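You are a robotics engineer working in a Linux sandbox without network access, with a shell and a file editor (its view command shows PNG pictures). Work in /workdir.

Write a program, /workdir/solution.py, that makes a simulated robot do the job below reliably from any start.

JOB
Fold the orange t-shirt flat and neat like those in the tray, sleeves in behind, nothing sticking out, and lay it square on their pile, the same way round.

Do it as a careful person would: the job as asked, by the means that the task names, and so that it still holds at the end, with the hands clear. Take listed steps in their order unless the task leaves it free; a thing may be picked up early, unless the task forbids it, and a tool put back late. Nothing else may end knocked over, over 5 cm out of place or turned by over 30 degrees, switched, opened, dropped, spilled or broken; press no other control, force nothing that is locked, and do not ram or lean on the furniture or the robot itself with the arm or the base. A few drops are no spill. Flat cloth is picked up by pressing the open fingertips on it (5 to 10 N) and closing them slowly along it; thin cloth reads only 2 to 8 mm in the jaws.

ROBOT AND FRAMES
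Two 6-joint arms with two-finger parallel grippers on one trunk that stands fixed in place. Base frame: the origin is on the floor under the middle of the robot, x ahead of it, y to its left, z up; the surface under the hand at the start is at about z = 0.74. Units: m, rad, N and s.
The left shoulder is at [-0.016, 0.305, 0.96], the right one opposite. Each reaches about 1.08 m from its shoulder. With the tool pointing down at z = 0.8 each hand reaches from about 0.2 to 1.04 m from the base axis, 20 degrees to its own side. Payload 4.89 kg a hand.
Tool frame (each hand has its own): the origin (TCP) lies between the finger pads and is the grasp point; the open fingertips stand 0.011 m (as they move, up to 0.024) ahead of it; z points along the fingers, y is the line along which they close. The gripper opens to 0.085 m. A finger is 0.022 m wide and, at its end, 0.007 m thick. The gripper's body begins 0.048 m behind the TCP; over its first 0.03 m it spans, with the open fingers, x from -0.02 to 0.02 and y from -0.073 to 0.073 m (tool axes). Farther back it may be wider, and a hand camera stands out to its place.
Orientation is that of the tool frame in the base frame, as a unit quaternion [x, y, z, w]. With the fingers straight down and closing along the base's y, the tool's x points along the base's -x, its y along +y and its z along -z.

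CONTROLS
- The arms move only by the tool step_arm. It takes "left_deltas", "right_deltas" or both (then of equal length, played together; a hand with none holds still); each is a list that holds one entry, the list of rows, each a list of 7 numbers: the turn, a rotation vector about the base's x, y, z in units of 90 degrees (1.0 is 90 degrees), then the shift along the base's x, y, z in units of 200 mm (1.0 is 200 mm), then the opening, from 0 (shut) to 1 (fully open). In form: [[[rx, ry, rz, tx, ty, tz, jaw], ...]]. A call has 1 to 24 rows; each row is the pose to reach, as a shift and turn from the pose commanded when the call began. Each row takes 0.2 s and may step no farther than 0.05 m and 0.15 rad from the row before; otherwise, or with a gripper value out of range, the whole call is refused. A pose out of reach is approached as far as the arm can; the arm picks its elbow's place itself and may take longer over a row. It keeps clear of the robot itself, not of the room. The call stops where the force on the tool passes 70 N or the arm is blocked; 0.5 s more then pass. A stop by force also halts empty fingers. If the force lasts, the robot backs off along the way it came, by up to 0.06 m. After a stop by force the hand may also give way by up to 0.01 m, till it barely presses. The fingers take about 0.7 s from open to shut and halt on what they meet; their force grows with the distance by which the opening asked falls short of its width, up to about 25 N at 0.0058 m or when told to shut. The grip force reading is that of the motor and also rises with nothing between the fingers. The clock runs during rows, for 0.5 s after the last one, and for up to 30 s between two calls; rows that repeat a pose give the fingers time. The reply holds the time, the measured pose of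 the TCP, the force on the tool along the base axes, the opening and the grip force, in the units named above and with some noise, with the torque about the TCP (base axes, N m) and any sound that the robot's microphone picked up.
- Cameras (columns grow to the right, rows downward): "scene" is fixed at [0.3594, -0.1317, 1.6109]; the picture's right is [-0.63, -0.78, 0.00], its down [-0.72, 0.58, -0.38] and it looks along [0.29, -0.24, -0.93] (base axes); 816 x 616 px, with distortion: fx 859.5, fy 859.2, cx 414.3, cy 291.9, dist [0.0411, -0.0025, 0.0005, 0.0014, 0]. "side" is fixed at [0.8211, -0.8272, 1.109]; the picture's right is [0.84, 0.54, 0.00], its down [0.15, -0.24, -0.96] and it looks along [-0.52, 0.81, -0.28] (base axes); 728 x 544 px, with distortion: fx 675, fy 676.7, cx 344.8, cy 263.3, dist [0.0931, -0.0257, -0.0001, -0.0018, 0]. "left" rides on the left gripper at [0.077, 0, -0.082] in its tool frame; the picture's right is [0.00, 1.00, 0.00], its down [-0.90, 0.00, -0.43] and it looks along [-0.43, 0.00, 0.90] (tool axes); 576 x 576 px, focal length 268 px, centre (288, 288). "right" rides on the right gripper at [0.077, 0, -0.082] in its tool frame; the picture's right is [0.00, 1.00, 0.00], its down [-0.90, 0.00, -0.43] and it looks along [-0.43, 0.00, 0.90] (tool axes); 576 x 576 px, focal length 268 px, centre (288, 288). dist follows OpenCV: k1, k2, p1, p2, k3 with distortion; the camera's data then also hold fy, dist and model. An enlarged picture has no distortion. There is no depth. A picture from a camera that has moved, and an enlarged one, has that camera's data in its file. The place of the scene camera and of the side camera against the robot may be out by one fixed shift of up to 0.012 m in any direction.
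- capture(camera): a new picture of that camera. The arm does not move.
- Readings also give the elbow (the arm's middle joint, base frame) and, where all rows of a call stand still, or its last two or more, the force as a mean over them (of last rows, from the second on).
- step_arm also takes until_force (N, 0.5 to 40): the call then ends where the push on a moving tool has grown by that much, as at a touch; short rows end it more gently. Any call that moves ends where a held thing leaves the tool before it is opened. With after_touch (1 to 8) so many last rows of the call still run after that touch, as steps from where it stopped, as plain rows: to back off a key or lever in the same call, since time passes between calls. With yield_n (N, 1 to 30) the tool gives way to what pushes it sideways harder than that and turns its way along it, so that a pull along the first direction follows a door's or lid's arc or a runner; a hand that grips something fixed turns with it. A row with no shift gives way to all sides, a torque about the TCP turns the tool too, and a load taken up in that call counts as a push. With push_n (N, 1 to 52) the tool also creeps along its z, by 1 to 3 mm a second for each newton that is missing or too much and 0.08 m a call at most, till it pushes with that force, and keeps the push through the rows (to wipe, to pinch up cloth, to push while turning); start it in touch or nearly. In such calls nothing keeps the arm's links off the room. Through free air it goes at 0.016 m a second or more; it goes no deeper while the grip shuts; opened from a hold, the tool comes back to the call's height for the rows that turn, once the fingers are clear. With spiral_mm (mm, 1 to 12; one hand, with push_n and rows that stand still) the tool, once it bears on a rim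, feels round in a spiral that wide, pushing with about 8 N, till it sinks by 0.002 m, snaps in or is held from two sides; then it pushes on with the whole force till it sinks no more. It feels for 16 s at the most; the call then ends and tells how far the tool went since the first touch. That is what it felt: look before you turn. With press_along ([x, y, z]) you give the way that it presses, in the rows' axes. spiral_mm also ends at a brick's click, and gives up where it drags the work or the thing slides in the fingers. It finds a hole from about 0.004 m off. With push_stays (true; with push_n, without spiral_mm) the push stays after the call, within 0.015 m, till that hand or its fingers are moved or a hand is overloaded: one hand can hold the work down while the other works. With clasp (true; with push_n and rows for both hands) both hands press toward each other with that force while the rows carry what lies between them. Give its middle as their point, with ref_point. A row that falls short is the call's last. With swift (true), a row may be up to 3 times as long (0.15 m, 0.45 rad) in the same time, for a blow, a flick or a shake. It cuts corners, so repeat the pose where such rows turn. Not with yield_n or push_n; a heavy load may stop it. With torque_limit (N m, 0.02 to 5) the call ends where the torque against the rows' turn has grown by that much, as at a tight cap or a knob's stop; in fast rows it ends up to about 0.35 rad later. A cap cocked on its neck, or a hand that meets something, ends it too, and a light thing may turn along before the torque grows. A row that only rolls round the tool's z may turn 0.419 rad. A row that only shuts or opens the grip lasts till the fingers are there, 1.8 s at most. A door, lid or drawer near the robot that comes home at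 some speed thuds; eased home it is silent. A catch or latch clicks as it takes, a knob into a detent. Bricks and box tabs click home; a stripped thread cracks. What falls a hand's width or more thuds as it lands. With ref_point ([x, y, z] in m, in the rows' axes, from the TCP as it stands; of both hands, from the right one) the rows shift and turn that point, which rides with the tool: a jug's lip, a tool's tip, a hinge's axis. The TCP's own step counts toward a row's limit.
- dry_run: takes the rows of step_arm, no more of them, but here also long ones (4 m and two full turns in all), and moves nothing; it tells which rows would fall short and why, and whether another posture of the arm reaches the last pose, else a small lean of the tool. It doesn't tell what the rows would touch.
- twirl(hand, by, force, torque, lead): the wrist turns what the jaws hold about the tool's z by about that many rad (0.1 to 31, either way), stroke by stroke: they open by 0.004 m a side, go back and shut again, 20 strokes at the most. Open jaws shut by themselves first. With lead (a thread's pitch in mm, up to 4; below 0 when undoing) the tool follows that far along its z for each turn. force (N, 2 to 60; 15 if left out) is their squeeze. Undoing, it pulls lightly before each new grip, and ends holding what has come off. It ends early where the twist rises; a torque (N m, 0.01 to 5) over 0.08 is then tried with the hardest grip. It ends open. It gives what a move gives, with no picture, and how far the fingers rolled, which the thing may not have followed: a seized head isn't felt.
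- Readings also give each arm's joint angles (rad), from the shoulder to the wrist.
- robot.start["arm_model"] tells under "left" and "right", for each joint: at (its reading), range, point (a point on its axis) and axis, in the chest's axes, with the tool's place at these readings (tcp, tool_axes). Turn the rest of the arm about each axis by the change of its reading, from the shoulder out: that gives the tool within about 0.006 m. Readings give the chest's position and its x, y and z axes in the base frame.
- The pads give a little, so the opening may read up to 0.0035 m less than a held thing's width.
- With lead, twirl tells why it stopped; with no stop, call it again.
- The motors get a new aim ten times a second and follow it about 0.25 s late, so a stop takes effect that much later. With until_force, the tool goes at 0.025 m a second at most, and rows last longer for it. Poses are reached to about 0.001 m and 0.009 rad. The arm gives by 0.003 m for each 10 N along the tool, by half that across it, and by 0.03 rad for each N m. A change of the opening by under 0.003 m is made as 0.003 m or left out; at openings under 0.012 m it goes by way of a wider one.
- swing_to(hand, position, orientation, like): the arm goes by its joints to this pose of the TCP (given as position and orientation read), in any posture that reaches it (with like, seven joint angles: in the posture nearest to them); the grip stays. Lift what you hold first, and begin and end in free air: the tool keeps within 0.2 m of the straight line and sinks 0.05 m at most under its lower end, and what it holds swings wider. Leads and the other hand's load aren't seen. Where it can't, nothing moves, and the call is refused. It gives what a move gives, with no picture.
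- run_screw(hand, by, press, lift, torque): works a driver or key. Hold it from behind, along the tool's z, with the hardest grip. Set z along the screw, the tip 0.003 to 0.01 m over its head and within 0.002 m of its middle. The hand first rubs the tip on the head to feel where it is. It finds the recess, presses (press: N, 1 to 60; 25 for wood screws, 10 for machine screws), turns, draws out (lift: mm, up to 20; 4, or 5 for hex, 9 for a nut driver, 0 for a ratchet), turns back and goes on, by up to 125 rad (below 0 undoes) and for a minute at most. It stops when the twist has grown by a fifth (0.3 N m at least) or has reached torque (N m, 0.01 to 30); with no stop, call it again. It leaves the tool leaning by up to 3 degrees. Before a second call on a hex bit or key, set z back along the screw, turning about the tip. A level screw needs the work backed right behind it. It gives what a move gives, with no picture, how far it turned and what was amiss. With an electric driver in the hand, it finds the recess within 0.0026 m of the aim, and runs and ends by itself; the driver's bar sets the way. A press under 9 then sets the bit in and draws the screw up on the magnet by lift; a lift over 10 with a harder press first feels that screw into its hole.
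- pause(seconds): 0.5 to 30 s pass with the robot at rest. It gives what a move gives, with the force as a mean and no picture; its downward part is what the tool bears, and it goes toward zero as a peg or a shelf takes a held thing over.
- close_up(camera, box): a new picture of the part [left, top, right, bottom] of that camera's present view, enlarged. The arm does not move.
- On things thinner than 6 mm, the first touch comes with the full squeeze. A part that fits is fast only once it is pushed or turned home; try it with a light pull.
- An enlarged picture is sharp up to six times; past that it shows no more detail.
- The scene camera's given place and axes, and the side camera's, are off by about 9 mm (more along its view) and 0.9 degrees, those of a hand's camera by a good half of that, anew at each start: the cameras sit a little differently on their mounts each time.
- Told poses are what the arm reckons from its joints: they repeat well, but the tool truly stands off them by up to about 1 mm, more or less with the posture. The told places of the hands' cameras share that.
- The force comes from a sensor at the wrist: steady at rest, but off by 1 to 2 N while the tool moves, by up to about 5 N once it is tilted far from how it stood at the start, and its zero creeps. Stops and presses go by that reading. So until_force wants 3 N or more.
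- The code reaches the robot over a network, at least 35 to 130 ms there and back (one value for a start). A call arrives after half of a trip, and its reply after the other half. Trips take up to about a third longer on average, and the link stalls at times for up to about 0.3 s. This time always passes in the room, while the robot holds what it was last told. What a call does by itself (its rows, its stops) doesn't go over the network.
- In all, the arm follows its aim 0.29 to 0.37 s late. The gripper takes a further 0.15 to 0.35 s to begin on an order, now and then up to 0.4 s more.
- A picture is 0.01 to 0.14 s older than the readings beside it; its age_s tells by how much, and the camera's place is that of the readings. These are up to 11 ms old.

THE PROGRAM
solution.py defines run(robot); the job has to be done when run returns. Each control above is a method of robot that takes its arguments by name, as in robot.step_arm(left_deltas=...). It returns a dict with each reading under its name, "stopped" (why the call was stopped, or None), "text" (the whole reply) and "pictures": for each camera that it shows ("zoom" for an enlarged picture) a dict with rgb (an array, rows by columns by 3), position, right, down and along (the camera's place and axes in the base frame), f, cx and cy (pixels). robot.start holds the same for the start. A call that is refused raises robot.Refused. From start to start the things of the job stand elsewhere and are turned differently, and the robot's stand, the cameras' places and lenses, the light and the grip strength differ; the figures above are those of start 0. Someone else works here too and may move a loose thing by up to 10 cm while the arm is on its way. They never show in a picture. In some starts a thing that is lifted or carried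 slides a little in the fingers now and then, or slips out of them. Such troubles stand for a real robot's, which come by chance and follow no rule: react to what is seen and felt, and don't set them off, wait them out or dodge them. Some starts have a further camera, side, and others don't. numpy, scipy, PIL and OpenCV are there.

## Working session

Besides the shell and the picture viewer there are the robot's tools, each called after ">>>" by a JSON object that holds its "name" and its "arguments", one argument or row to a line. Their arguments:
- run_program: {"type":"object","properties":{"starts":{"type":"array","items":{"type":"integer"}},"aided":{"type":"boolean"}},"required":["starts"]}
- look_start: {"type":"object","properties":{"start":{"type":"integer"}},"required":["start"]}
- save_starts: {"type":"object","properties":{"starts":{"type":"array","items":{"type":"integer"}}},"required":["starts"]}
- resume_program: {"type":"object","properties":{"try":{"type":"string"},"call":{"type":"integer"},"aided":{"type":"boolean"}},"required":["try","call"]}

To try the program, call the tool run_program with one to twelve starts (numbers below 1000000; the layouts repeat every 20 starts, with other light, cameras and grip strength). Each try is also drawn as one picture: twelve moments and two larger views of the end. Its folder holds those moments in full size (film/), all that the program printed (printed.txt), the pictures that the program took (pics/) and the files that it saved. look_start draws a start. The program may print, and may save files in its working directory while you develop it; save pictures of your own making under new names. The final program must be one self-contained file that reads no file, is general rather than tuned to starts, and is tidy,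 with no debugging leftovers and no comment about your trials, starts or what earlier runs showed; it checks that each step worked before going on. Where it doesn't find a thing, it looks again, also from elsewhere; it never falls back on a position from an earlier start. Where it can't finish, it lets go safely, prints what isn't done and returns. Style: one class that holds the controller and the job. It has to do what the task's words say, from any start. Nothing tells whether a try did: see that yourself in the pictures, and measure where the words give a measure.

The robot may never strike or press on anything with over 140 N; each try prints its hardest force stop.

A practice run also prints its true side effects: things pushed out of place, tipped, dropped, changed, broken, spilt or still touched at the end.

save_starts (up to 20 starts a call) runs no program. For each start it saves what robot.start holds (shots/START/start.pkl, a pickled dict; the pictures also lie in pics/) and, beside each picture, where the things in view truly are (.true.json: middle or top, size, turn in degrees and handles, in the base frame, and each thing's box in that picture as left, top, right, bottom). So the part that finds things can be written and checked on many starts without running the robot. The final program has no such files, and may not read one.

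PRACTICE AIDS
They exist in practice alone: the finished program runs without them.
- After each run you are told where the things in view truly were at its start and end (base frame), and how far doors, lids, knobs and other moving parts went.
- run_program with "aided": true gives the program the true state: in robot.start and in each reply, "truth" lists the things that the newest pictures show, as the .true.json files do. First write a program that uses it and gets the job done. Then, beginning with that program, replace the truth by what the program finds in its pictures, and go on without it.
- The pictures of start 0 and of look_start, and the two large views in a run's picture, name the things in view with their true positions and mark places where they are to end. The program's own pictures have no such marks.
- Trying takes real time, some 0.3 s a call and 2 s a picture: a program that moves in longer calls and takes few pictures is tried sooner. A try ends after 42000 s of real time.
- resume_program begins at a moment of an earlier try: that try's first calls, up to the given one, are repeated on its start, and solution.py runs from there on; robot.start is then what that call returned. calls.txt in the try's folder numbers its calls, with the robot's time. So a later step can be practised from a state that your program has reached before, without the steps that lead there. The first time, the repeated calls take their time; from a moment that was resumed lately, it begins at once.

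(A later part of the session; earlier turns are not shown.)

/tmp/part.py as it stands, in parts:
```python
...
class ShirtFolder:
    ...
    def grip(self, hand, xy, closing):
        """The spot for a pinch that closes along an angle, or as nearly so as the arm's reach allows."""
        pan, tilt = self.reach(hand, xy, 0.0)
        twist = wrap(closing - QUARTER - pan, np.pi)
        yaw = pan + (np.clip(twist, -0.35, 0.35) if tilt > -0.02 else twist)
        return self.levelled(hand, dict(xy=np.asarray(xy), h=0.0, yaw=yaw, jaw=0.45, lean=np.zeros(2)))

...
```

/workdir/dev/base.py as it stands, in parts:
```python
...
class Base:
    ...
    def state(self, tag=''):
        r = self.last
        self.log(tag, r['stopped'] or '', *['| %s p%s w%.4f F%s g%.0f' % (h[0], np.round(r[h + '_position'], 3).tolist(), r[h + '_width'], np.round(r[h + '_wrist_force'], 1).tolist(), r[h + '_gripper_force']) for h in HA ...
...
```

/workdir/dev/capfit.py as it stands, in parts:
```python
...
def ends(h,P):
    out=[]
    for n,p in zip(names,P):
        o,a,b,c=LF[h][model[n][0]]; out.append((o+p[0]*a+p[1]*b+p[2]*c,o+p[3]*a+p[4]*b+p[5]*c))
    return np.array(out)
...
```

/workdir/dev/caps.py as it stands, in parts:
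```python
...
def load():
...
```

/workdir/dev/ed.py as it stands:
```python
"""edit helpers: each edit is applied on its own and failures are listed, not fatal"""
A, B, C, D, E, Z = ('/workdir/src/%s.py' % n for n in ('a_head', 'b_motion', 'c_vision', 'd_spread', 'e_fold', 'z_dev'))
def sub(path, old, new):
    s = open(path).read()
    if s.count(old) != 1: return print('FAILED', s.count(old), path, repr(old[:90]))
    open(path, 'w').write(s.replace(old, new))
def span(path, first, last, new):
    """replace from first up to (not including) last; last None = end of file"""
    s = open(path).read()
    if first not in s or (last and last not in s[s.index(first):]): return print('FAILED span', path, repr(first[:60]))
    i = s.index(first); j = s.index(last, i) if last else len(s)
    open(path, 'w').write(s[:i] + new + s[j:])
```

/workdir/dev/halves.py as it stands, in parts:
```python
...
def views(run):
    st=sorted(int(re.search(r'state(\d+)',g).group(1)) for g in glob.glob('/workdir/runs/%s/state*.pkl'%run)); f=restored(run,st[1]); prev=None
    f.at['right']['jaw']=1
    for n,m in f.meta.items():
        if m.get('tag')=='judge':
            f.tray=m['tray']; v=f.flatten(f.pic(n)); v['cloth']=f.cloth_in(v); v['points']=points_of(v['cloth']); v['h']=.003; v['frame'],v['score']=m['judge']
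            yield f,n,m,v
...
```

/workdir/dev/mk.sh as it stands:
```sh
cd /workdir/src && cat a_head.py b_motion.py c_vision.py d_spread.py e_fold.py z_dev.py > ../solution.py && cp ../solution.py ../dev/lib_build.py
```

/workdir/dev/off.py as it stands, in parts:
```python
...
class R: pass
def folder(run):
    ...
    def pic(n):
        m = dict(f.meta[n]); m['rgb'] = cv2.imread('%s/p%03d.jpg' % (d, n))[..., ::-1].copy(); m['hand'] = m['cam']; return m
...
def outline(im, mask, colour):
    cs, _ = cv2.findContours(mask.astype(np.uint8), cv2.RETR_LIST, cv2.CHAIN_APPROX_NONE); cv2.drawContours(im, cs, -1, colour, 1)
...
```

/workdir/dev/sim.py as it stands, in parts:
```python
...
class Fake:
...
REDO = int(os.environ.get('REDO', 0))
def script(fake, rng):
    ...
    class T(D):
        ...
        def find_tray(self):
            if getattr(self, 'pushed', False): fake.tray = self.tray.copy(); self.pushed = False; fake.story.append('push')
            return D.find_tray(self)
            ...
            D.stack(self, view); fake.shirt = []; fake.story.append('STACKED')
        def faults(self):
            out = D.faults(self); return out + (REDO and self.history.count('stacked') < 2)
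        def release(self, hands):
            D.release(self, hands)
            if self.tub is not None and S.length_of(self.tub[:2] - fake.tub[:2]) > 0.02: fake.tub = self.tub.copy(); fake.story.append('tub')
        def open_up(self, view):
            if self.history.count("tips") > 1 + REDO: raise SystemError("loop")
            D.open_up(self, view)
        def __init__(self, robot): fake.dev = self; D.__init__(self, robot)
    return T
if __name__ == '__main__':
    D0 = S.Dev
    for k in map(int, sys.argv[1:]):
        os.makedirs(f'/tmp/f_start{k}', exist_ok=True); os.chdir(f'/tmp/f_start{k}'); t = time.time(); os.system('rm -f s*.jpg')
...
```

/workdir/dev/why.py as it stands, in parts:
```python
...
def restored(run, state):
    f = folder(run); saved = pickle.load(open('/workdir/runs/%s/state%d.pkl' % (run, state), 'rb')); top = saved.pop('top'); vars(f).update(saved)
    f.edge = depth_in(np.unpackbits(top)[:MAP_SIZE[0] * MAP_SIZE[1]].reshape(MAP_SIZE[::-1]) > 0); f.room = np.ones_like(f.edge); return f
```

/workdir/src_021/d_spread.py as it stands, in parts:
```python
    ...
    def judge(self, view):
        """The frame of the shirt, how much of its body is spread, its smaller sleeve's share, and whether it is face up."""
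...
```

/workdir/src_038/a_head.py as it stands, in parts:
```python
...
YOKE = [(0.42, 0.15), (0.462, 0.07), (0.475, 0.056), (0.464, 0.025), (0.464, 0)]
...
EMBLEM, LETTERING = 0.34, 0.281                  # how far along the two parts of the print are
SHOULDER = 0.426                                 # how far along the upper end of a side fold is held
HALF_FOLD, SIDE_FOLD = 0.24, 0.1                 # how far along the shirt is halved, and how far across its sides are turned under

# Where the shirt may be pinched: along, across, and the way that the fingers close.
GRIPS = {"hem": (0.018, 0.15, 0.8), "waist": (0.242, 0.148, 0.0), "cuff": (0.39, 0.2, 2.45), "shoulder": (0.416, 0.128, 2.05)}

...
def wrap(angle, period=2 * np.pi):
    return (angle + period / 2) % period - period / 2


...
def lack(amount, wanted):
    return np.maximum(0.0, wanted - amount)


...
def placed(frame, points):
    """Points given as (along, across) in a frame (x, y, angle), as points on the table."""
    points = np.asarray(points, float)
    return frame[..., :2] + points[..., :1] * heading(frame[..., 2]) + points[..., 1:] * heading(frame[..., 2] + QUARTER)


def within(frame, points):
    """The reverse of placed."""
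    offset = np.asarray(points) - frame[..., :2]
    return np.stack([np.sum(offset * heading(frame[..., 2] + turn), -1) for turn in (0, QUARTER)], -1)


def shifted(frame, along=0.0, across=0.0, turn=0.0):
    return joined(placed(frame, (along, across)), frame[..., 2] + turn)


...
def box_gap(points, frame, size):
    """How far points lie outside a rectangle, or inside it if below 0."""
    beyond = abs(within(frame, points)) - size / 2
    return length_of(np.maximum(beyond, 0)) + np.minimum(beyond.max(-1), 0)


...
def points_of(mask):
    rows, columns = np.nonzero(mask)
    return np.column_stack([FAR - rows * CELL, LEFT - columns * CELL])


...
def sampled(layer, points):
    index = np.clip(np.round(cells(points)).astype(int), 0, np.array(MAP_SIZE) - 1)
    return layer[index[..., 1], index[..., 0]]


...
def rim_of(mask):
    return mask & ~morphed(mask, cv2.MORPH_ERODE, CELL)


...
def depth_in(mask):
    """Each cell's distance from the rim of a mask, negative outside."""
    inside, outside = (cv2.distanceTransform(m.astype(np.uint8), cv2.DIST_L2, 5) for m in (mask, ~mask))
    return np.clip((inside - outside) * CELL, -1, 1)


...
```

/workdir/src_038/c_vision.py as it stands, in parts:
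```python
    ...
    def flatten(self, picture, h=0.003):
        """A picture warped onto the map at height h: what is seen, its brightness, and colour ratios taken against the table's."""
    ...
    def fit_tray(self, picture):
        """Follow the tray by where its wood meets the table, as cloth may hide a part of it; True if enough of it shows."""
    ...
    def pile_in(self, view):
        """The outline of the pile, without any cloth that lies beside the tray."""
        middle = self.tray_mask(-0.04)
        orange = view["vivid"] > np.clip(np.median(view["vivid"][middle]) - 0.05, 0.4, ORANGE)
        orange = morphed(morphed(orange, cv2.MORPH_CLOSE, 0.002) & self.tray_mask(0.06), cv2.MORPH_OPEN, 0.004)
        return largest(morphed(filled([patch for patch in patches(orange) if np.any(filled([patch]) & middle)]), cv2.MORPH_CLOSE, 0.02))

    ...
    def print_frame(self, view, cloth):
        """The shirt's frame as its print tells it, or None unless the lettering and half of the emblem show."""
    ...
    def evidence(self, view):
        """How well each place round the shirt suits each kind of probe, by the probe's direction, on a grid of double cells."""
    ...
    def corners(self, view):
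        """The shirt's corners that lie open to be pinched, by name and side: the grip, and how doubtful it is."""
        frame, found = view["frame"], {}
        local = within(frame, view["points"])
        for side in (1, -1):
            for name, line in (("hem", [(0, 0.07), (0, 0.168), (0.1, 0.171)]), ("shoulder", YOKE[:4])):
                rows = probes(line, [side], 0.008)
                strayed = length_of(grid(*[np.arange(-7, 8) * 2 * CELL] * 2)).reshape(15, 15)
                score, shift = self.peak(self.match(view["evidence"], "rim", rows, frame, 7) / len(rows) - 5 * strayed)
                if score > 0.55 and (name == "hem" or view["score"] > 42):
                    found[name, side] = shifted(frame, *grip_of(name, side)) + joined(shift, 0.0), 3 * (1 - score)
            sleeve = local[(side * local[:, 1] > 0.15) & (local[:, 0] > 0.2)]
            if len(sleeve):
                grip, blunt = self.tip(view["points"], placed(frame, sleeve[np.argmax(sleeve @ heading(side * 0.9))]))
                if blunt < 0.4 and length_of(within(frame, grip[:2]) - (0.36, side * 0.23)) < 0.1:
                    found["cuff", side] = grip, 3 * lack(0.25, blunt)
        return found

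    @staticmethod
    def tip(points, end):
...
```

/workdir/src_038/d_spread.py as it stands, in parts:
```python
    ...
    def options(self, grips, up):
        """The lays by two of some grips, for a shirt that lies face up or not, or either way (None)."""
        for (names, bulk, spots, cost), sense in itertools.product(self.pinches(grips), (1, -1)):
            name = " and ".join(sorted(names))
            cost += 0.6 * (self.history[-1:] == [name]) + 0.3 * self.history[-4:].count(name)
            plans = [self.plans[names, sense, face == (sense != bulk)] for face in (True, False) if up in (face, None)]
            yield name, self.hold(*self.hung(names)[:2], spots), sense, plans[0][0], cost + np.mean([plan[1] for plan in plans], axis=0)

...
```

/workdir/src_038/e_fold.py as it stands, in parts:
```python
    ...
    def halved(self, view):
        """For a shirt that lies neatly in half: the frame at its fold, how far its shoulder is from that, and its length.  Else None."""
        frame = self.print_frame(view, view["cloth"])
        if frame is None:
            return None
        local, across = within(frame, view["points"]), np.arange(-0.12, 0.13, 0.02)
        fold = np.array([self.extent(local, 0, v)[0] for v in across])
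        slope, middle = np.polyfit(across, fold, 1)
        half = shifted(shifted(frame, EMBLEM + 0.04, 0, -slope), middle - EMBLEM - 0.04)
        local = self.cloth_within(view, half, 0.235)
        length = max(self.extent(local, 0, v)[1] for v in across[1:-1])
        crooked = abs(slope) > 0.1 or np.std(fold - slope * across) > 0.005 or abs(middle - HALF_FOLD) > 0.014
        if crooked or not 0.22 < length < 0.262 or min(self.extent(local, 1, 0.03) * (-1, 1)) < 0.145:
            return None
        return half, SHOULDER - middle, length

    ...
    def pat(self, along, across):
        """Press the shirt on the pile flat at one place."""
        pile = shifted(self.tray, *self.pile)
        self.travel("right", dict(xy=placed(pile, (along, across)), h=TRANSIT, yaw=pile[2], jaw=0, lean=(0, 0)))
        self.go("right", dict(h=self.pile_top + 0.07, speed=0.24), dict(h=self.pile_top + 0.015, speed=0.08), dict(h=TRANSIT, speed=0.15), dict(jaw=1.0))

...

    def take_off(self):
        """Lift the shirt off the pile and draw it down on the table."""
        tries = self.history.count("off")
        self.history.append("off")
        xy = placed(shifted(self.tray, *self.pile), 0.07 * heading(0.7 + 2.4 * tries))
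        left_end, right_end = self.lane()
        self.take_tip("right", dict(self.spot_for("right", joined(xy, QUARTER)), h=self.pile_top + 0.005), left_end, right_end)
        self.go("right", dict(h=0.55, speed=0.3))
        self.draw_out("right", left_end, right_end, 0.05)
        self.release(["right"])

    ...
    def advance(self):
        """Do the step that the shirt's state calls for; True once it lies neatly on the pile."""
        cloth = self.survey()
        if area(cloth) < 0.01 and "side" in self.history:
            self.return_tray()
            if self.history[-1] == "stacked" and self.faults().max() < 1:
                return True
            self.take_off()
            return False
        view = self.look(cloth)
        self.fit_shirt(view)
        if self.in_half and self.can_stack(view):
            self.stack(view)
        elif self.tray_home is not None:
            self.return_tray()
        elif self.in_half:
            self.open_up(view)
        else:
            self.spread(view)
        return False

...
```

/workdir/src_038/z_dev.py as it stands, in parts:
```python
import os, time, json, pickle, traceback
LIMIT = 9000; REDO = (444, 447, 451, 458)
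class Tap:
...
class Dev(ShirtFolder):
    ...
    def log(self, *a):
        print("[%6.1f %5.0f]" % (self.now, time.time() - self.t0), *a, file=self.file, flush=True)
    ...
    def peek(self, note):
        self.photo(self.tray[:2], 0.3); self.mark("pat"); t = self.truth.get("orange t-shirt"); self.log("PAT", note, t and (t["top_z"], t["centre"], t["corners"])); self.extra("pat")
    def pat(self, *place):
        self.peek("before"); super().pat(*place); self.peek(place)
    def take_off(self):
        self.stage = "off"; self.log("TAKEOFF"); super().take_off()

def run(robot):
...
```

View /workdir/view/b.png

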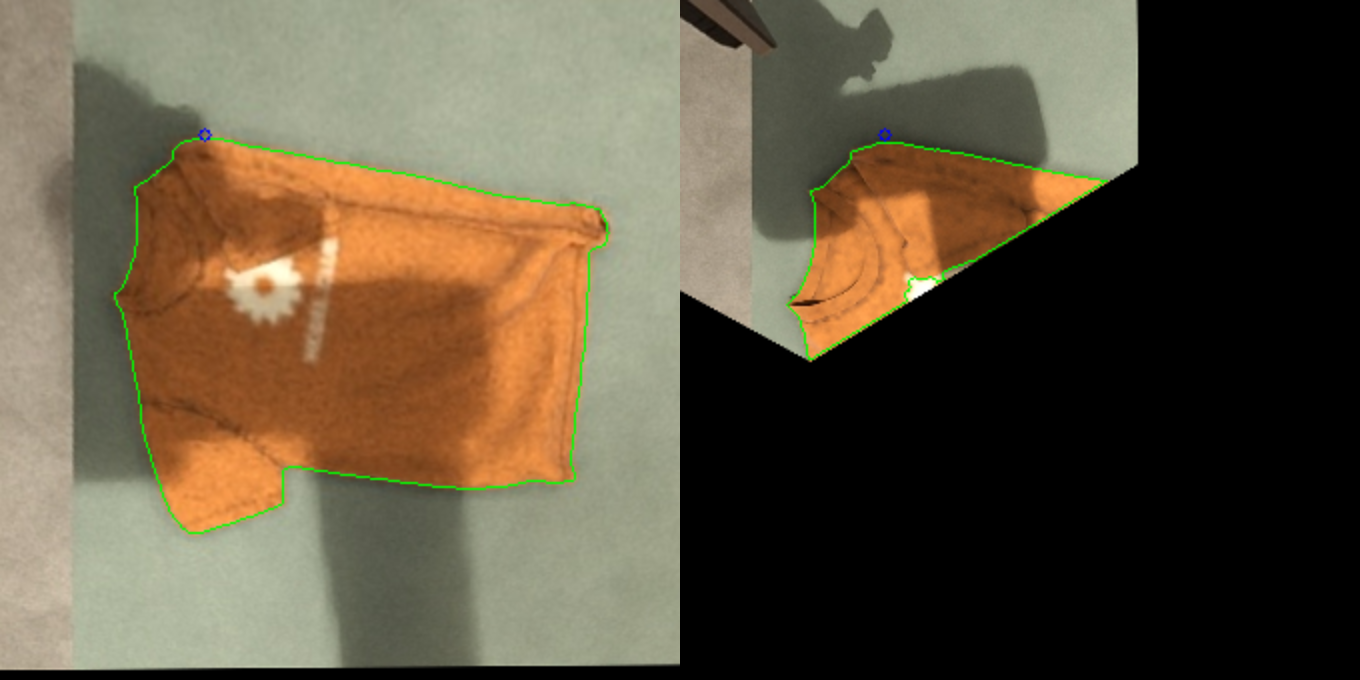

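```bash
cd /workdir && cat > dev/t14.py <<'EOF'
"""signed neatness numbers against the truth, for every verdict picture"""
from why import *
import glob,re
for run in sys.argv[1:]:
    st=sorted(int(re.search(r'state(\d+)',g).group(1)) for g in glob.glob('/workdir/runs/%s/state*.pkl'%run)); ms=list(folder(run).meta.values())
    for i,m in enumerate(ms):
        if m.get('tag')=='final' and m['cam']=='right' and ms[i-1].get('tag')!='final':
            f=restored(run,max(s for s in st if s<m['call'])); f.at['right']['jaw']=1
            v=next(x for x in ms[i+2:] if x['cam']=='right'); f.tray=v['tray']; f.fit_tray(f.pic(v['n']))
            view=f.flatten(f.pic(v['n']),f.pile_top+.018); pile=shifted(f.tray,*f.pile); cloth=f.pile_in(view); shirt=f.print_frame(view,cloth)
            box,size=f.box(cloth,pile[2],'s'); outline=points_of(rim_of(cloth)); s=m['truth']['orange t-shirt']; t=m['truth'].get('folded club shirt')
            fr=pile if t is None else np.array([*t['centre'][:2],pile[2]+wrap(np.radians(t['yaw'])-pile[2],QUARTER)])
            mm=lambda a:np.round(np.array(a)*1000).astype(int).tolist(); g=box_gap(outline,box,size); worst=outline[g.argmax()]
            print(run[9:],'turn %5.1f box %5.1f pile-true %4.1f'%tuple(np.degrees(wrap(np.array([shirt[2]-pile[2],box[2]-pile[2],pile[2]-fr[2]])))),'neck seen',mm(within(box,placed(shirt,(.46,0)))),'true',mm(within(fr,s['neck'][:2])),
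                  'box',mm(within(pile,box[:2])),mm(size),'pile',mm(f.pile_size),mm(within(fr,pile[:2])),'loose',mm(g.max()),mm(within(box,worst)),'top',s['top_z'])
EOF
PYTHONPATH=dev:$PYTHONPATH python3 dev/t14.py $(ls runs | grep '^03[78]')
```

```text
420 turn   2.5 box   1.8 pile-true -1.8 neck seen [102, 4] true [118, -4] box [3, 1] [239, 207] pile [225, 202] [-1, -3] loose 7 [126, -56] top 0.82
422 turn  -1.6 box   1.1 pile-true -1.6 neck seen [113, -8] true [121, -18] box [-3, 3] [243, 204] pile [225, 203] [-2, -3] loose 10 [132, 38] top 0.824
424 turn   0.8 box   1.1 pile-true -1.6 neck seen [96, -4] true [105, -2] box [2, 2] [235, 206] pile [224, 201] [-4, -2] loose 4 [-122, 80] top 0.823
427 turn   1.8 box   2.4 pile-true -1.7 neck seen [98, 8] true [105, 2] box [1, 0] [232, 209] pile [225, 203] [-2, -2] loose 8 [124, 59] top 0.826
428 turn  -0.1 box   1.0 pile-true -1.0 neck seen [91, 2] true [90, 4] box [-3, -1] [244, 210] pile [224, 201] [-3, -4] loose 6 [128, 72] top 0.817
430 turn  -0.1 box   0.9 pile-true -1.3 neck seen [104, 5] true [114, -2] box [0, -1] [237, 212] pile [225, 202] [-2, -3] loose 10 [129, 54] top 0.823
431 turn   4.0 box   1.1 pile-true -1.7 neck seen [89, 12] true [82, 7] box [-11, 2] [243, 203] pile [225, 201] [-3, -4] loose 12 [134, 74] top 0.818
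432 turn   1.6 box   1.6 pile-true -1.7 neck seen [88, 5] true [99, -1] box [2, -1] [237, 210] pile [225, 202] [-2, -4] loose 9 [128, -79] top 0.818
435 turn   3.8 box   2.1 pile-true -1.5 neck seen [93, 9] true [94, 10] box [-4, 1] [246, 207] pile [226, 204] [-3, -2] loose 5 [-99, -109] top 0.831
437 turn   1.5 box   0.0 pile-true -0.8 neck seen [93, -3] true [94, -16] box [-3, 3] [242, 218] pile [226, 203] [-1, -4] loose 5 [-107, -114] top 0.822
439 turn   1.8 box   1.6 pile-true -1.3 neck seen [103, 4] true [108, -16] box [-4, -3] [238, 205] pile [224, 202] [-3, -6] loose 6 [125, 45] top 0.819
441 turn   2.4 box   0.9 pile-true -1.2 neck seen [104, 5] true [114, 4] box [-1, -1] [239, 206] pile [225, 203] [-2, -2] loose 12 [131, 60] top 0.82
443 turn   2.9 box   2.6 pile-true  0.0 neck seen [100, 1] true [123, 0] box [1, -1] [246, 207] pile [226, 202] [0, 0] loose 5 [128, 48] top 0.823
444 turn   2.3 box   4.0 pile-true -2.2 neck seen [107, 3] true [118, 1] box [-2, 4] [243, 209] pile [226, 203] [-3, -3] loose 6 [127, 50] top 0.822
444 turn   2.9 box   0.2 pile-true -2.1 neck seen [96, 5] true [98, -12] box [2, 1] [241, 207] pile [225, 203] [-3, -3] loose 5 [126, 86] top 0.82
445 turn   1.0 box   2.2 pile-true  1.0 neck seen [102, 2] true [121, 4] box [6, 0] [237, 204] pile [224, 202] [-3, 4] loose 7 [125, 45] top 0.82
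446 turn   3.8 box   2.0 pile-true -1.6 neck seen [98, 6] true [110, 1] box [3, 0] [244, 208] pile [227, 203] [-2, -2] loose 5 [127, 87] top 0.819
447 turn   4.4 box   2.9 pile-true -0.9 neck seen [99, 4] true [117, -6] box [3, 2] [240, 208] pile [226, 204] [-3, -4] loose 4 [81, 108] top 0.828
447 turn   0.4 box   2.6 pile-true -1.1 neck seen [102, -2] true [121, -3] box [3, 0] [241, 209] pile [226, 204] [-3, -3] loose 6 [-127, 92] top 0.825
449 turn  -4.0 box  -0.5 pile-true -1.8 neck seen [92, -15] true [94, -26] box [-5, 2] [245, 203] pile [225, 202] [-3, -4] loose 5 [68, 107] top 0.82
451 turn   0.0 box  -0.4 pile-true -1.4 neck seen [98, 6] true [96, 1] box [-2, 0] [246, 208] pile [225, 202] [-3, -4] loose 6 [129, 88] top 0.823
451 turn   1.5 box   2.3 pile-true -1.5 neck seen [111, 3] true [118, -2] box [2, -2] [236, 205] pile [225, 203] [-3, -3] loose 13 [-73, -115] top 0.831
453 turn   0.5 box   0.3 pile-true -1.6 neck seen [111, 5] true [123, 3] box [0, 3] [247, 209] pile [226, 203] [-3, -4] loose 7 [130, -44] top 0.827
454 turn   0.9 box   1.4 pile-true -1.9 neck seen [106, 4] true [121, 3] box [-1, 0] [245, 207] pile [225, 202] [-2, -2] loose 5 [128, 45] top 0.83
456 turn   1.3 box   0.2 pile-true -1.0 neck seen [109, 7] true [126, 1] box [2, -1] [249, 208] pile [225, 202] [-3, -5] loose 7 [132, -41] top 0.816
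458 turn   1.3 box   1.9 pile-true -1.4 neck seen [106, 2] true [108, -5] box [-4, -1] [238, 210] pile [225, 202] [-2, -3] loose 9 [128, 53] top 0.821
458 turn   0.5 box   1.9 pile-true -1.3 neck seen [111, 0] true [117, 1] box [-4, 0] [241, 204] pile [226, 202] [-2, -3] loose 8 [129, 55] top 0.823
```

```bash
cd /workdir && cat > dev/t15.py <<'EOF'
import pickle,sys,numpy as np
for run in sys.argv[1:]:
    ms=pickle.load(open('/workdir/runs/%s/meta.pkl'%run,'rb'))['meta']; last={}; out=[]
    for m in ms:
        for name in ('orange t-shirt','shirt tray','wash tub'):
            t=m['truth'].get(name)
            if t and not (name.startswith('orange') and m['stage']!='start'):
                c=np.array(t['centre'][:2])
                if name in last and np.linalg.norm(c-last[name])>.012: out.append('%s@%d %s'%(name.split()[1],m['call'],np.round(c-last[name],2).tolist()))
                last[name]=c
    print(run[9:],'; '.join(out))
EOF
python3 dev/t15.py $(ls runs | grep '^03[678]') | cut -c1-200
```

```text
400 tub@63 [0.08, -0.78]; tub@619 [-0.08, 0.78]
401 tub@63 [0.13, -0.87]; tray@195 [0.0, 0.47]; tray@228 [0.0, -0.46]; tub@264 [-0.13, 0.86]
403 tub@63 [0.1, -0.78]; tray@219 [0.05, 0.56]; tray@252 [-0.05, -0.55]; tub@288 [-0.1, 0.78]
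405 tub@63 [0.11, -0.87]; tray@326 [0.02, 0.53]; tray@379 [-0.02, -0.53]; tub@415 [-0.11, 0.86]
406 tub@63 [0.1, -0.93]; tray@243 [0.01, 0.58]; tray@276 [-0.01, -0.57]; tub@312 [-0.1, 0.92]
407 tub@63 [0.05, -0.75]; tray@338 [0.16, 0.38]; tray@363 [-0.08, -0.15]; tray@389 [0.03, 0.09]; tray@413 [-0.11, -0.32]; tray@525 [0.12, 0.38]; tray@558 [-0.12, -0.37]; tub@679 [-0.04, 0.74]
409 tub@63 [0.1, -0.87]; tray@219 [0.0, 0.46]; tray@252 [-0.0, -0.45]; tub@288 [-0.1, 0.87]
410 tub@63 [0.12, -0.6]; tray@328 [-0.01, 0.25]; tray@392 [0.01, -0.24]; tub@639 [-0.12, 0.6]
413 tub@63 [0.13, -0.81]; tray@267 [0.17, 0.42]; tray@328 [-0.17, -0.42]; tub@364 [-0.13, 0.81]
414 tub@63 [0.08, -0.87]; tray@201 [0.02, 0.37]; tray@234 [-0.02, -0.36]; tub@270 [-0.08, 0.87]
416 tub@63 [0.03, -0.75]; tray@232 [0.03, 0.52]; tray@265 [-0.03, -0.51]; tub@301 [-0.03, 0.75]
418 tub@63 [0.06, -0.78]; tray@195 [0.09, 0.38]; tray@268 [-0.09, -0.38]; tray@400 [0.12, 0.38]; tray@433 [-0.12, -0.37]; tub@469 [-0.06, 0.78]
420 tub@63 [0.09, -0.75]; tray@345 [0.02, 0.49]; tray@411 [-0.02, -0.48]; tub@438 [-0.09, 0.74]
422 tub@63 [0.05, -0.9]; tray@263 [0.03, 0.41]; tray@329 [-0.03, -0.4]; tub@356 [-0.05, 0.89]
423 tub@63 [0.1, -0.78]; tub@691 [-0.1, 0.78]
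424 tub@63 [0.05, -0.87]; tray@195 [-0.03, 0.32]; tray@261 [0.03, -0.31]; tub@288 [-0.05, 0.87]
427 tub@63 [0.04, -0.75]; tray@195 [0.11, 0.34]; tray@261 [-0.11, -0.33]; tub@288 [-0.04, 0.75]
428 tub@63 [0.06, -0.9]; tray@194 [0.1, 0.27]; tray@259 [-0.09, -0.27]; tub@286 [-0.06, 0.9]
430 tub@63 [0.12, -0.6]; tray@195 [0.03, 0.38]; tray@261 [-0.03, -0.37]; tub@288 [-0.12, 0.6]
431 tub@63 [0.13, -0.87]; tray@195 [-0.04, 0.41]; tray@261 [0.04, -0.4]; tub@288 [-0.13, 0.87]
432 tub@63 [0.14, -0.9]; tray@258 [0.2, 0.33]; tray@324 [-0.2, -0.32]; tub@351 [-0.14, 0.9]
435 tub@63 [0.05, -0.84]; tray@258 [0.15, 0.37]; tray@324 [-0.14, -0.36]; tub@351 [-0.05, 0.83]
437 tub@63 [0.1, -0.84]; tray@281 [0.11, 0.37]; tray@347 [-0.11, -0.37]; tub@374 [-0.1, 0.84]
439 tub@63 [0.09, -0.75]; tray@306 [0.2, 0.46]; tray@372 [-0.2, -0.46]; tub@399 [-0.09, 0.75]
441 tub@63 [0.13, -0.87]; tray@329 [-0.0, 0.42]; tray@369 [0.0, -0.42]; tub@396 [-0.13, 0.87]
443 tub@63 [0.1, -0.78]; tray@476 [0.11, 0.47]; tray@516 [-0.11, -0.47]; tub@543 [-0.1, 0.78]
444 tub@63 [0.05, -0.87]; tray@168 [-0.03, 0.34]; tray@208 [0.03, -0.33]; tray@370 [0.04, 0.35]; tray@410 [-0.03, -0.34]; tub@437 [-0.05, 0.86]
445 tub@63 [0.11, -0.87]; tray@237 [0.08, 0.46]; tray@277 [-0.08, -0.46]; tub@304 [-0.11, 0.86]
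446 tub@63 [0.1, -0.93]; tray@375 [0.0, 0.57]; tray@415 [0.0, -0.56]; tub@442 [-0.09, 0.93]
447 tub@63 [0.05, -0.72]; tray@359 [0.14, 0.35]; tray@399 [-0.14, -0.35]; tray@717 [0.11, 0.33]; tray@757 [-0.11, -0.33]; tub@784 [-0.05, 0.71]
449 tub@63 [0.1, -0.84]; tray@213 [-0.02, 0.4]; tray@253 [0.02, -0.39]; tub@280 [-0.1, 0.84]
451 tub@63 [0.13, -0.87]; tray@252 [0.0, 0.38]; tray@292 [-0.01, -0.38]; tray@388 [0.01, 0.41]; tray@428 [-0.01, -0.4]; tub@455 [-0.13, 0.86]
453 tub@63 [0.13, -0.81]; tray@317 [0.18, 0.37]; tray@357 [-0.18, -0.36]; tub@384 [-0.13, 0.81]
454 tub@63 [0.08, -0.87]; tray@191 [0.02, 0.31]; tray@230 [-0.02, -0.3]; tub@257 [-0.08, 0.87]
456 tub@63 [0.03, -0.75]; tray@214 [0.05, 0.44]; tray@254 [-0.05, -0.43]; tub@281 [-0.03, 0.75]
458 tub@63 [0.06, -0.78]; tray@237 [0.16, 0.35]; tray@277 [-0.16, -0.34]; tray@396 [0.16, 0.35]; tray@436 [-0.16, -0.34]; tub@463 [-0.06, 0.77]
```

```bash
cd /workdir && PYTHONPATH=dev:$PYTHONPATH python3 - <<'EOF'
from ed import *
sub(A, '"waist": (0.242, 0.148, 0.0)', '"waist": (0.245, 0.148, 0.0)')
sub(A, "HALF_FOLD, SIDE_FOLD = 0.24, 0.1  ", "HALF_FOLD, SIDE_FOLD = 0.242, 0.1 ")
sub(E, "abs(middle - HALF_FOLD) > 0.014", "abs(middle - HALF_FOLD) > 0.012")
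sub(C, """                    found["cuff", side] = grip, 3 * lack(0.25, blunt)
        return found
""", """                    found["cuff", side] = grip, 3 * lack(0.25, blunt)
        depth = depth_in(view["cloth"])
        return {key: (grip, doubt) for key, (grip, doubt) in found.items() if sampled(depth, grip[:2]) > 0.003}
""")
sub(D, """            name = " and ".join(sorted(names))
""", """            name = " and ".join(sorted(names))
            if self.history[-3:] == [name] * 3:
                continue
""")
span(E, "    def faults(self):", "    def take_off(self):", '''    def faults(self):
        """How far the shirt on the pile is off, as shares of what is allowed: turn, collar, place along and across, overhang, loose ends."""
        view = self.flatten(self.find_tray(), self.pile_top + 0.018)
        pile, cloth = shifted(self.tray, *self.pile), self.pile_in(view)
        shirt = self.print_frame(view, cloth)
        if shirt is None:
            return np.array([np.inf])
        outline, (packet, size) = points_of(rim_of(cloth)), self.box(cloth, pile[2], "shirt")
        collar, place = within(packet, placed(shirt, YOKE[-1]))[1], within(pile, placed(shirt, (EMBLEM + 0.02, 0)))
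        overhang, loose = box_gap(outline, pile, self.pile_size).max(), box_gap(outline, packet, size).max()
        return abs(np.array([wrap(shirt[2] - pile[2]) / 0.14, collar / 0.017, *(place / 0.025), overhang / 0.035, loose / 0.015]))

''')
sub(E, 'self.faults().max() < 1:', 'self.faults().max() < min(1.0, 0.8 + 0.1 * self.history.count("off")):')
sub(Z, "LIMIT = 9000; REDO = (444, 447, 451, 458)", "LIMIT = 9000; REDO = (); PATS = [(0.108, 0.058), (0.095, 0.085)]")
sub(Z, """        self.peek("before"); super().pat(*place); self.peek(place)
""", """        self.peek("before"); super().pat(*place); self.peek(place)
        for place in PATS:
            super().pat(*place); self.peek(place)
""")
EOF
sh dev/mk.sh; cat > dev/t16.py <<'EOF'
from halves import *
import collections
c=collections.Counter()
for run in sys.argv[1:]:
    for f,n,m,view in views(run):
        if m['judge'][1]<35: continue
        old=re.search(r'PIC %d judge.*\n.*JUDGE.*?(\{.*?\})'%n,open(f.dir+'/log.txt').read()).group(1); old=set(eval(old))
        view['evidence']=f.evidence(view); new={'%s%+d'%k for k in f.corners(view)}
        c['all']+=len(old)
        for k in old-new: c[k[:-2]]+=1
print(c)
EOF
PYTHONPATH=dev:$PYTHONPATH python3 dev/t16.py $(ls runs | grep '^038'); timeout 400 python3 dev/sim.py 39 23 | cut -c1-200; grep NEAT /tmp/f_start39/log.txt | cut -c1-80
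```

```text
Counter({'all': 395, 'shoulder': 8, 'hem': 3, 'cuff': 3})
39 t 335 cpu 47 tub ends-180(0.0) apexhem^-180(0.0) waist^120(0.0) push STACKED push tub   [-0.001 -0.    -0.002]
23 t 336 cpu 46 tub ends0(0.0) apexhem^-170(0.0) waist^90(0.0) push STACKED push tub   [-0.    -0.     0.004]
[ 305.8    45] NEAT [0.04 0.1  0.69 0.01 0.07 0.07] None
```

>>> {"name": "run_program", "arguments": {
  "starts": [460,462,463,465,468,470,472,473,474,475,477,479],
  "aided": true
}}

```text
start 460: the program ran to its end; ended at 591 s after 307 calls; force stops 0; side effects: none; picture: runs/039_start460/film.png
truly, at the start (base frame, m): orange t-shirt middle [0.561, -0.43, 0.775], its own corners (two of the hem, then the upper outer ends) [[0.642, -0.435, 0.742], [0.566, -0.453, 0.741], [0.544, -0.332, 0.741], [0.622, -0.503, 0.743]], the middle of its top edge [0.47, -0.377, 0.741], 17% lying open; folded club shirt middle [0.522, -0.856, 0.776], turned -77.0 degrees; folded club shirt middle [0.525, -0.858, 0.755], turned -80.0 degrees; shirt tray middle [0.523, -0.863, 0.747], turned -78.0 degrees
truly, at the end (base frame, m): orange t-shirt middle [0.515, -0.857, 0.798], its own corners (two of the hem, then the upper outer ends) [[0.631, -0.785, 0.787], [0.618, -0.852, 0.788], [0.525, -0.815, 0.787], [0.542, -0.883, 0.806]], the middle of its top edge [0.631, -0.828, 0.793], 29% lying open; folded club shirt middle [0.521, -0.851, 0.776], turned -77.0 degrees; folded club shirt middle [0.524, -0.852, 0.755], turned -80.0 degrees
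tips ends cuff+hem tips ends cuff+cuff waist+waist side stacked

start 462: the program ran to its end; ended at 1112 s after 567 calls; force stops 0; side effects: none; picture: runs/039_start462/film.png
truly, at the start (base frame, m): orange t-shirt middle [0.511, -0.38, 0.775], its own corners (two of the hem, then the upper outer ends) [[0.592, -0.385, 0.742], [0.516, -0.403, 0.741], [0.494, -0.282, 0.741], [0.572, -0.453, 0.743]], the middle of its top edge [0.42, -0.327, 0.741], 17% lying open; folded club shirt middle [0.481, -0.764, 0.776], turned -75.0 degrees; folded club shirt middle [0.483, -0.766, 0.755], turned -78.0 degrees; shirt tray middle [0.482, -0.771, 0.747], turned -77.0 degrees
truly, at the end (base frame, m): orange t-shirt middle [0.482, -0.749, 0.799], its own corners (two of the hem, then the upper outer ends) [[0.594, -0.692, 0.783], [0.585, -0.737, 0.788], [0.479, -0.702, 0.788], [0.52, -0.758, 0.802]], the middle of its top edge [0.601, -0.717, 0.794], 27% lying open; folded club shirt middle [0.478, -0.747, 0.776], turned -76.0 degrees; folded club shirt middle [0.481, -0.749, 0.755], turned -79.0 degrees; shirt tray middle [0.479, -0.754, 0.747], turned -78.0 degrees
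tips ends cuff+hem cuff+cuff hem+hem shoulder+shoulder waist+waist side tips ends cuff+hem hem+hem shoulder+shoulder hem+shoulder cuff+hem shoulder+shoulder waist+waist side stacked

start 463: the program ran to its end; ended at 538 s after 291 calls; force stops 0; side effects: none; picture: runs/039_start463/film.png
truly, at the start (base frame, m): orange t-shirt middle [0.529, -0.46, 0.775], its own corners (two of the hem, then the upper outer ends) [[0.448, -0.456, 0.742], [0.524, -0.437, 0.741], [0.545, -0.558, 0.741], [0.468, -0.387, 0.743]], the middle of its top edge [0.62, -0.513, 0.741], 17% lying open; wash tub middle [0.824, -0.146, 0.782], turned -87.0 degrees
truly, at the end (base frame, m): orange t-shirt middle [0.518, -0.919, 0.798], its own corners (two of the hem, then the upper outer ends) [[0.647, -0.88, 0.784], [0.628, -0.932, 0.788], [0.533, -0.866, 0.787], [0.509, -0.921, 0.805]], the middle of its top edge [0.634, -0.916, 0.796], 28% lying open
tips ends cuff+hem cuff+cuff hem+hem waist+waist side stacked

start 465: the program ran to its end; ended at 583 s after 315 calls; force stops 0; side effects: none; picture: runs/039_start465/film.png
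truly, at the start (base frame, m): orange t-shirt middle [0.479, -0.41, 0.775], its own corners (two of the hem, then the upper outer ends) [[0.398, -0.406, 0.742], [0.474, -0.387, 0.741], [0.495, -0.508, 0.741], [0.418, -0.337, 0.743]], the middle of its top edge [0.57, -0.463, 0.741], 17% lying open; wash tub middle [0.767, -0.114, 0.782], turned -110.0 degrees
truly, at the end (base frame, m): orange t-shirt middle [0.449, -0.857, 0.798], its own corners (two of the hem, then the upper outer ends) [[0.553, -0.837, 0.788], [0.558, -0.88, 0.788], [0.462, -0.814, 0.787], [0.464, -0.89, 0.798]], the middle of its top edge [0.582, -0.839, 0.797], 28% lying open; folded club shirt middle [0.457, -0.852, 0.776], turned -86.0 degrees; folded club shirt middle [0.458, -0.857, 0.755], turned -88.0 degrees; shirt tray middle [0.456, -0.858, 0.747], turned -87.0 degrees
tips ends cuff+cuff hem+hem shoulder+shoulder cuff+hem waist+waist side stacked

start 468: the program ran to its end; ended at 668 s after 361 calls; force stops 0; side effects: none; picture: runs/039_start468/film.png
truly, at the start (base frame, m): orange t-shirt middle [0.529, -0.31, 0.775], its own corners (two of the hem, then the upper outer ends) [[0.448, -0.306, 0.742], [0.524, -0.287, 0.741], [0.546, -0.408, 0.741], [0.468, -0.237, 0.743]], the middle of its top edge [0.62, -0.363, 0.741], 17% lying open; folded club shirt middle [0.507, -0.724, 0.776], turned -93.0 degrees; folded club shirt middle [0.505, -0.736, 0.755], turned -96.0 degrees; shirt tray middle [0.506, -0.731, 0.747], turned -95.0 degrees
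truly, at the end (base frame, m): orange t-shirt middle [0.503, -0.725, 0.8], its own corners (two of the hem, then the upper outer ends) [[0.617, -0.708, 0.788], [0.601, -0.761, 0.788], [0.513, -0.693, 0.793], [0.526, -0.728, 0.808]], the middle of its top edge [0.632, -0.726, 0.786], 27% lying open; folded club shirt middle [0.51, -0.72, 0.776], turned -93.0 degrees; folded club shirt middle [0.507, -0.731, 0.755], turned -96.0 degrees; shirt tray middle [0.508, -0.727, 0.747], turned -94.0 degrees
tips ends cuff+hem cuff+cuff hem+hem cuff+cuff hem+hem shoulder+shoulder waist+waist side stacked

start 470: the program ran to its end; ended at 487 s after 269 calls; force stops 0; side effects: none; picture: runs/039_start470/film.png
truly, at the start (base frame, m): orange t-shirt middle [0.661, -0.43, 0.775], its own corners (two of the hem, then the upper outer ends) [[0.742, -0.435, 0.742], [0.666, -0.453, 0.741], [0.644, -0.332, 0.741], [0.722, -0.503, 0.743]], the middle of its top edge [0.57, -0.377, 0.741], 17% lying open; folded club shirt middle [0.66, -0.798, 0.776], turned -85.0 degrees; folded club shirt middle [0.662, -0.802, 0.755], turned -87.0 degrees; shirt tray middle [0.659, -0.805, 0.747], turned -86.0 degrees
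truly, at the end (base frame, m): orange t-shirt middle [0.644, -0.797, 0.798], its own corners (two of the hem, then the upper outer ends) [[0.773, -0.756, 0.794], [0.745, -0.814, 0.788], [0.644, -0.75, 0.788], [0.654, -0.817, 0.796]], the middle of its top edge [0.764, -0.789, 0.795], 28% lying open
tips ends cuff+hem hem+hem waist+waist side stacked

start 472: the program ran to its end; ended at 195 s after 114 calls; force stops 0; side effects: none; picture: runs/039_start472/film.png
truly, at the start (base frame, m): orange t-shirt middle [0.561, -0.33, 0.775], its own corners (two of the hem, then the upper outer ends) [[0.642, -0.335, 0.742], [0.566, -0.353, 0.741], [0.544, -0.232, 0.741], [0.622, -0.403, 0.743]], the middle of its top edge [0.47, -0.277, 0.741], 17% lying open; folded club shirt middle [0.532, -0.772, 0.776], turned -103.0 degrees; folded club shirt middle [0.528, -0.783, 0.755], turned -106.0 degrees; shirt tray middle [0.529, -0.778, 0.747], turned -104.0 degrees; wash tub middle [0.827, 0.029, 0.782], turned -93.0 degrees
truly, at the end (base frame, m): orange t-shirt middle [0.506, -0.165, 0.755], its own corners (two of the hem, then the upper outer ends) [[0.549, -0.125, 0.746], [0.595, 0.044, 0.749], [0.516, -0.011, 0.741], [0.48, -0.436, 0.744]], the middle of its top edge [0.508, -0.207, 0.746], 37% lying open
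CRASH TypeError("between() missing 2 required positional arguments: 'right' and 'left'")
tips ends

start 473: the program ran to its end; ended at 560 s after 292 calls; force stops 0; side effects: none; picture: runs/039_start473/film.png
truly, at the start (base frame, m): orange t-shirt middle [0.579, -0.36, 0.775], its own corners (two of the hem, then the upper outer ends) [[0.498, -0.355, 0.742], [0.574, -0.337, 0.741], [0.596, -0.458, 0.741], [0.518, -0.287, 0.743]], the middle of its top edge [0.67, -0.413, 0.741], 17% lying open; wash tub middle [0.852, -0.021, 0.782], turned -92.0 degrees
truly, at the end (base frame, m): orange t-shirt middle [0.549, -0.815, 0.8], its own corners (two of the hem, then the upper outer ends) [[0.661, -0.809, 0.793], [0.647, -0.868, 0.788], [0.571, -0.77, 0.789], [0.574, -0.843, 0.805]], the middle of its top edge [0.661, -0.856, 0.794], 27% lying open; folded club shirt middle [0.562, -0.817, 0.776], turned -106.0 degrees; folded club shirt middle [0.558, -0.826, 0.755], turned -108.0 degrees
tips ends hem+hem cuff+hem cuff+cuff waist+waist side stacked

start 474: the program ran to its end; ended at 511 s after 269 calls; force stops 0; side effects: none; picture: runs/039_start474/film.png
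truly, at the start (base frame, m): orange t-shirt middle [0.561, -0.28, 0.775], its own corners (two of the hem, then the upper outer ends) [[0.642, -0.285, 0.742], [0.566, -0.303, 0.741], [0.544, -0.182, 0.741], [0.622, -0.353, 0.743]], the middle of its top edge [0.47, -0.227, 0.741], 17% lying open; folded club shirt middle [0.521, -0.673, 0.776], turned -82.0 degrees; folded club shirt middle [0.524, -0.676, 0.755], turned -85.0 degrees; shirt tray middle [0.521, -0.68, 0.747], turned -84.0 degrees
truly, at the end (base frame, m): orange t-shirt middle [0.513, -0.672, 0.798], its own corners (two of the hem, then the upper outer ends) [[0.633, -0.636, 0.789], [0.624, -0.678, 0.788], [0.503, -0.641, 0.788], [0.536, -0.697, 0.804]], the middle of its top edge [0.634, -0.649, 0.796], 29% lying open; folded club shirt middle [0.523, -0.666, 0.776], turned -82.0 degrees; folded club shirt middle [0.525, -0.668, 0.755], turned -85.0 degrees; shirt tray middle [0.522, -0.672, 0.747], turned -84.0 degrees
tips ends cuff+hem shoulder+shoulder waist+waist side stacked

start 475: the program ran to its end; ended at 488 s after 268 calls; force stops 0; side effects: none; picture: runs/039_start475/film.png
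truly, at the start (base frame, m): orange t-shirt middle [0.579, -0.36, 0.775], its own corners (two of the hem, then the upper outer ends) [[0.498, -0.356, 0.742], [0.574, -0.337, 0.741], [0.595, -0.458, 0.741], [0.518, -0.287, 0.743]], the middle of its top edge [0.67, -0.413, 0.741], 17% lying open; folded club shirt middle [0.534, -0.818, 0.776], turned -92.0 degrees
truly, at the end (base frame, m): orange t-shirt middle [0.532, -0.815, 0.799], its own corners (two of the hem, then the upper outer ends) [[0.667, -0.757, 0.781], [0.644, -0.843, 0.788], [0.527, -0.761, 0.79], [0.552, -0.83, 0.802]], the middle of its top edge [0.642, -0.832, 0.806], 26% lying open; folded club shirt middle [0.534, -0.812, 0.776], turned -92.0 degrees; folded club shirt middle [0.531, -0.822, 0.755], turned -95.0 degrees; shirt tray middle [0.533, -0.818, 0.747], turned -93.0 degrees
tips ends cuff+cuff hem+hem waist+waist side stacked

start 477: the program ran to its end; ended at 640 s after 338 calls; force stops 0; side effects: none; picture: runs/039_start477/film.png
truly, at the start (base frame, m): orange t-shirt middle [0.561, -0.38, 0.775], its own corners (two of the hem, then the upper outer ends) [[0.642, -0.385, 0.742], [0.566, -0.403, 0.741], [0.544, -0.282, 0.741], [0.622, -0.453, 0.743]], the middle of its top edge [0.47, -0.327, 0.741], 17% lying open; folded club shirt middle [0.563, -0.774, 0.776], turned -88.0 degrees; folded club shirt middle [0.561, -0.781, 0.755], turned -90.0 degrees; shirt tray middle [0.562, -0.78, 0.747], turned -89.0 degrees
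truly, at the end (base frame, m): orange t-shirt middle [0.558, -0.768, 0.798], its own corners (two of the hem, then the upper outer ends) [[0.68, -0.731, 0.788], [0.659, -0.784, 0.788], [0.577, -0.731, 0.787], [0.559, -0.801, 0.801]], the middle of its top edge [0.685, -0.754, 0.797], 28% lying open; folded club shirt middle [0.564, -0.765, 0.776], turned -88.0 degrees; folded club shirt middle [0.562, -0.772, 0.755], turned -90.0 degrees; shirt tray middle [0.563, -0.771, 0.747], turned -89.0 degrees
tips ends cuff+cuff cuff+hem cuff+cuff hem+hem cuff+hem waist+waist side stacked

start 479: the program ran to its end; ended at 1576 s after 743 calls; force stops 0; side effects: none; picture: runs/039_start479/film.png
truly, at the start (base frame, m): orange t-shirt middle [0.579, -0.41, 0.775], its own corners (two of the hem, then the upper outer ends) [[0.498, -0.406, 0.742], [0.574, -0.387, 0.741], [0.595, -0.508, 0.741], [0.518, -0.337, 0.743]], the middle of its top edge [0.67, -0.463, 0.741], 17% lying open
truly, at the end (base frame, m): orange t-shirt middle [0.568, -0.869, 0.799], its own corners (two of the hem, then the upper outer ends) [[0.679, -0.845, 0.8], [0.678, -0.904, 0.788], [0.579, -0.832, 0.787], [0.562, -0.915, 0.798]], the middle of its top edge [0.685, -0.869, 0.804], 29% lying open; folded club shirt middle [0.574, -0.864, 0.776], turned -95.0 degrees
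tips ends cuff+hem hem+hem shoulder+shoulder waist+waist tips ends cuff+hem cuff+hem waist+waist tips ends cuff+cuff cuff+hem cuff+cuff hem+hem hem+shoulder tips ends cuff+hem cuff+hem waist+waist tips ends hem+hem waist+waist side stacked
```

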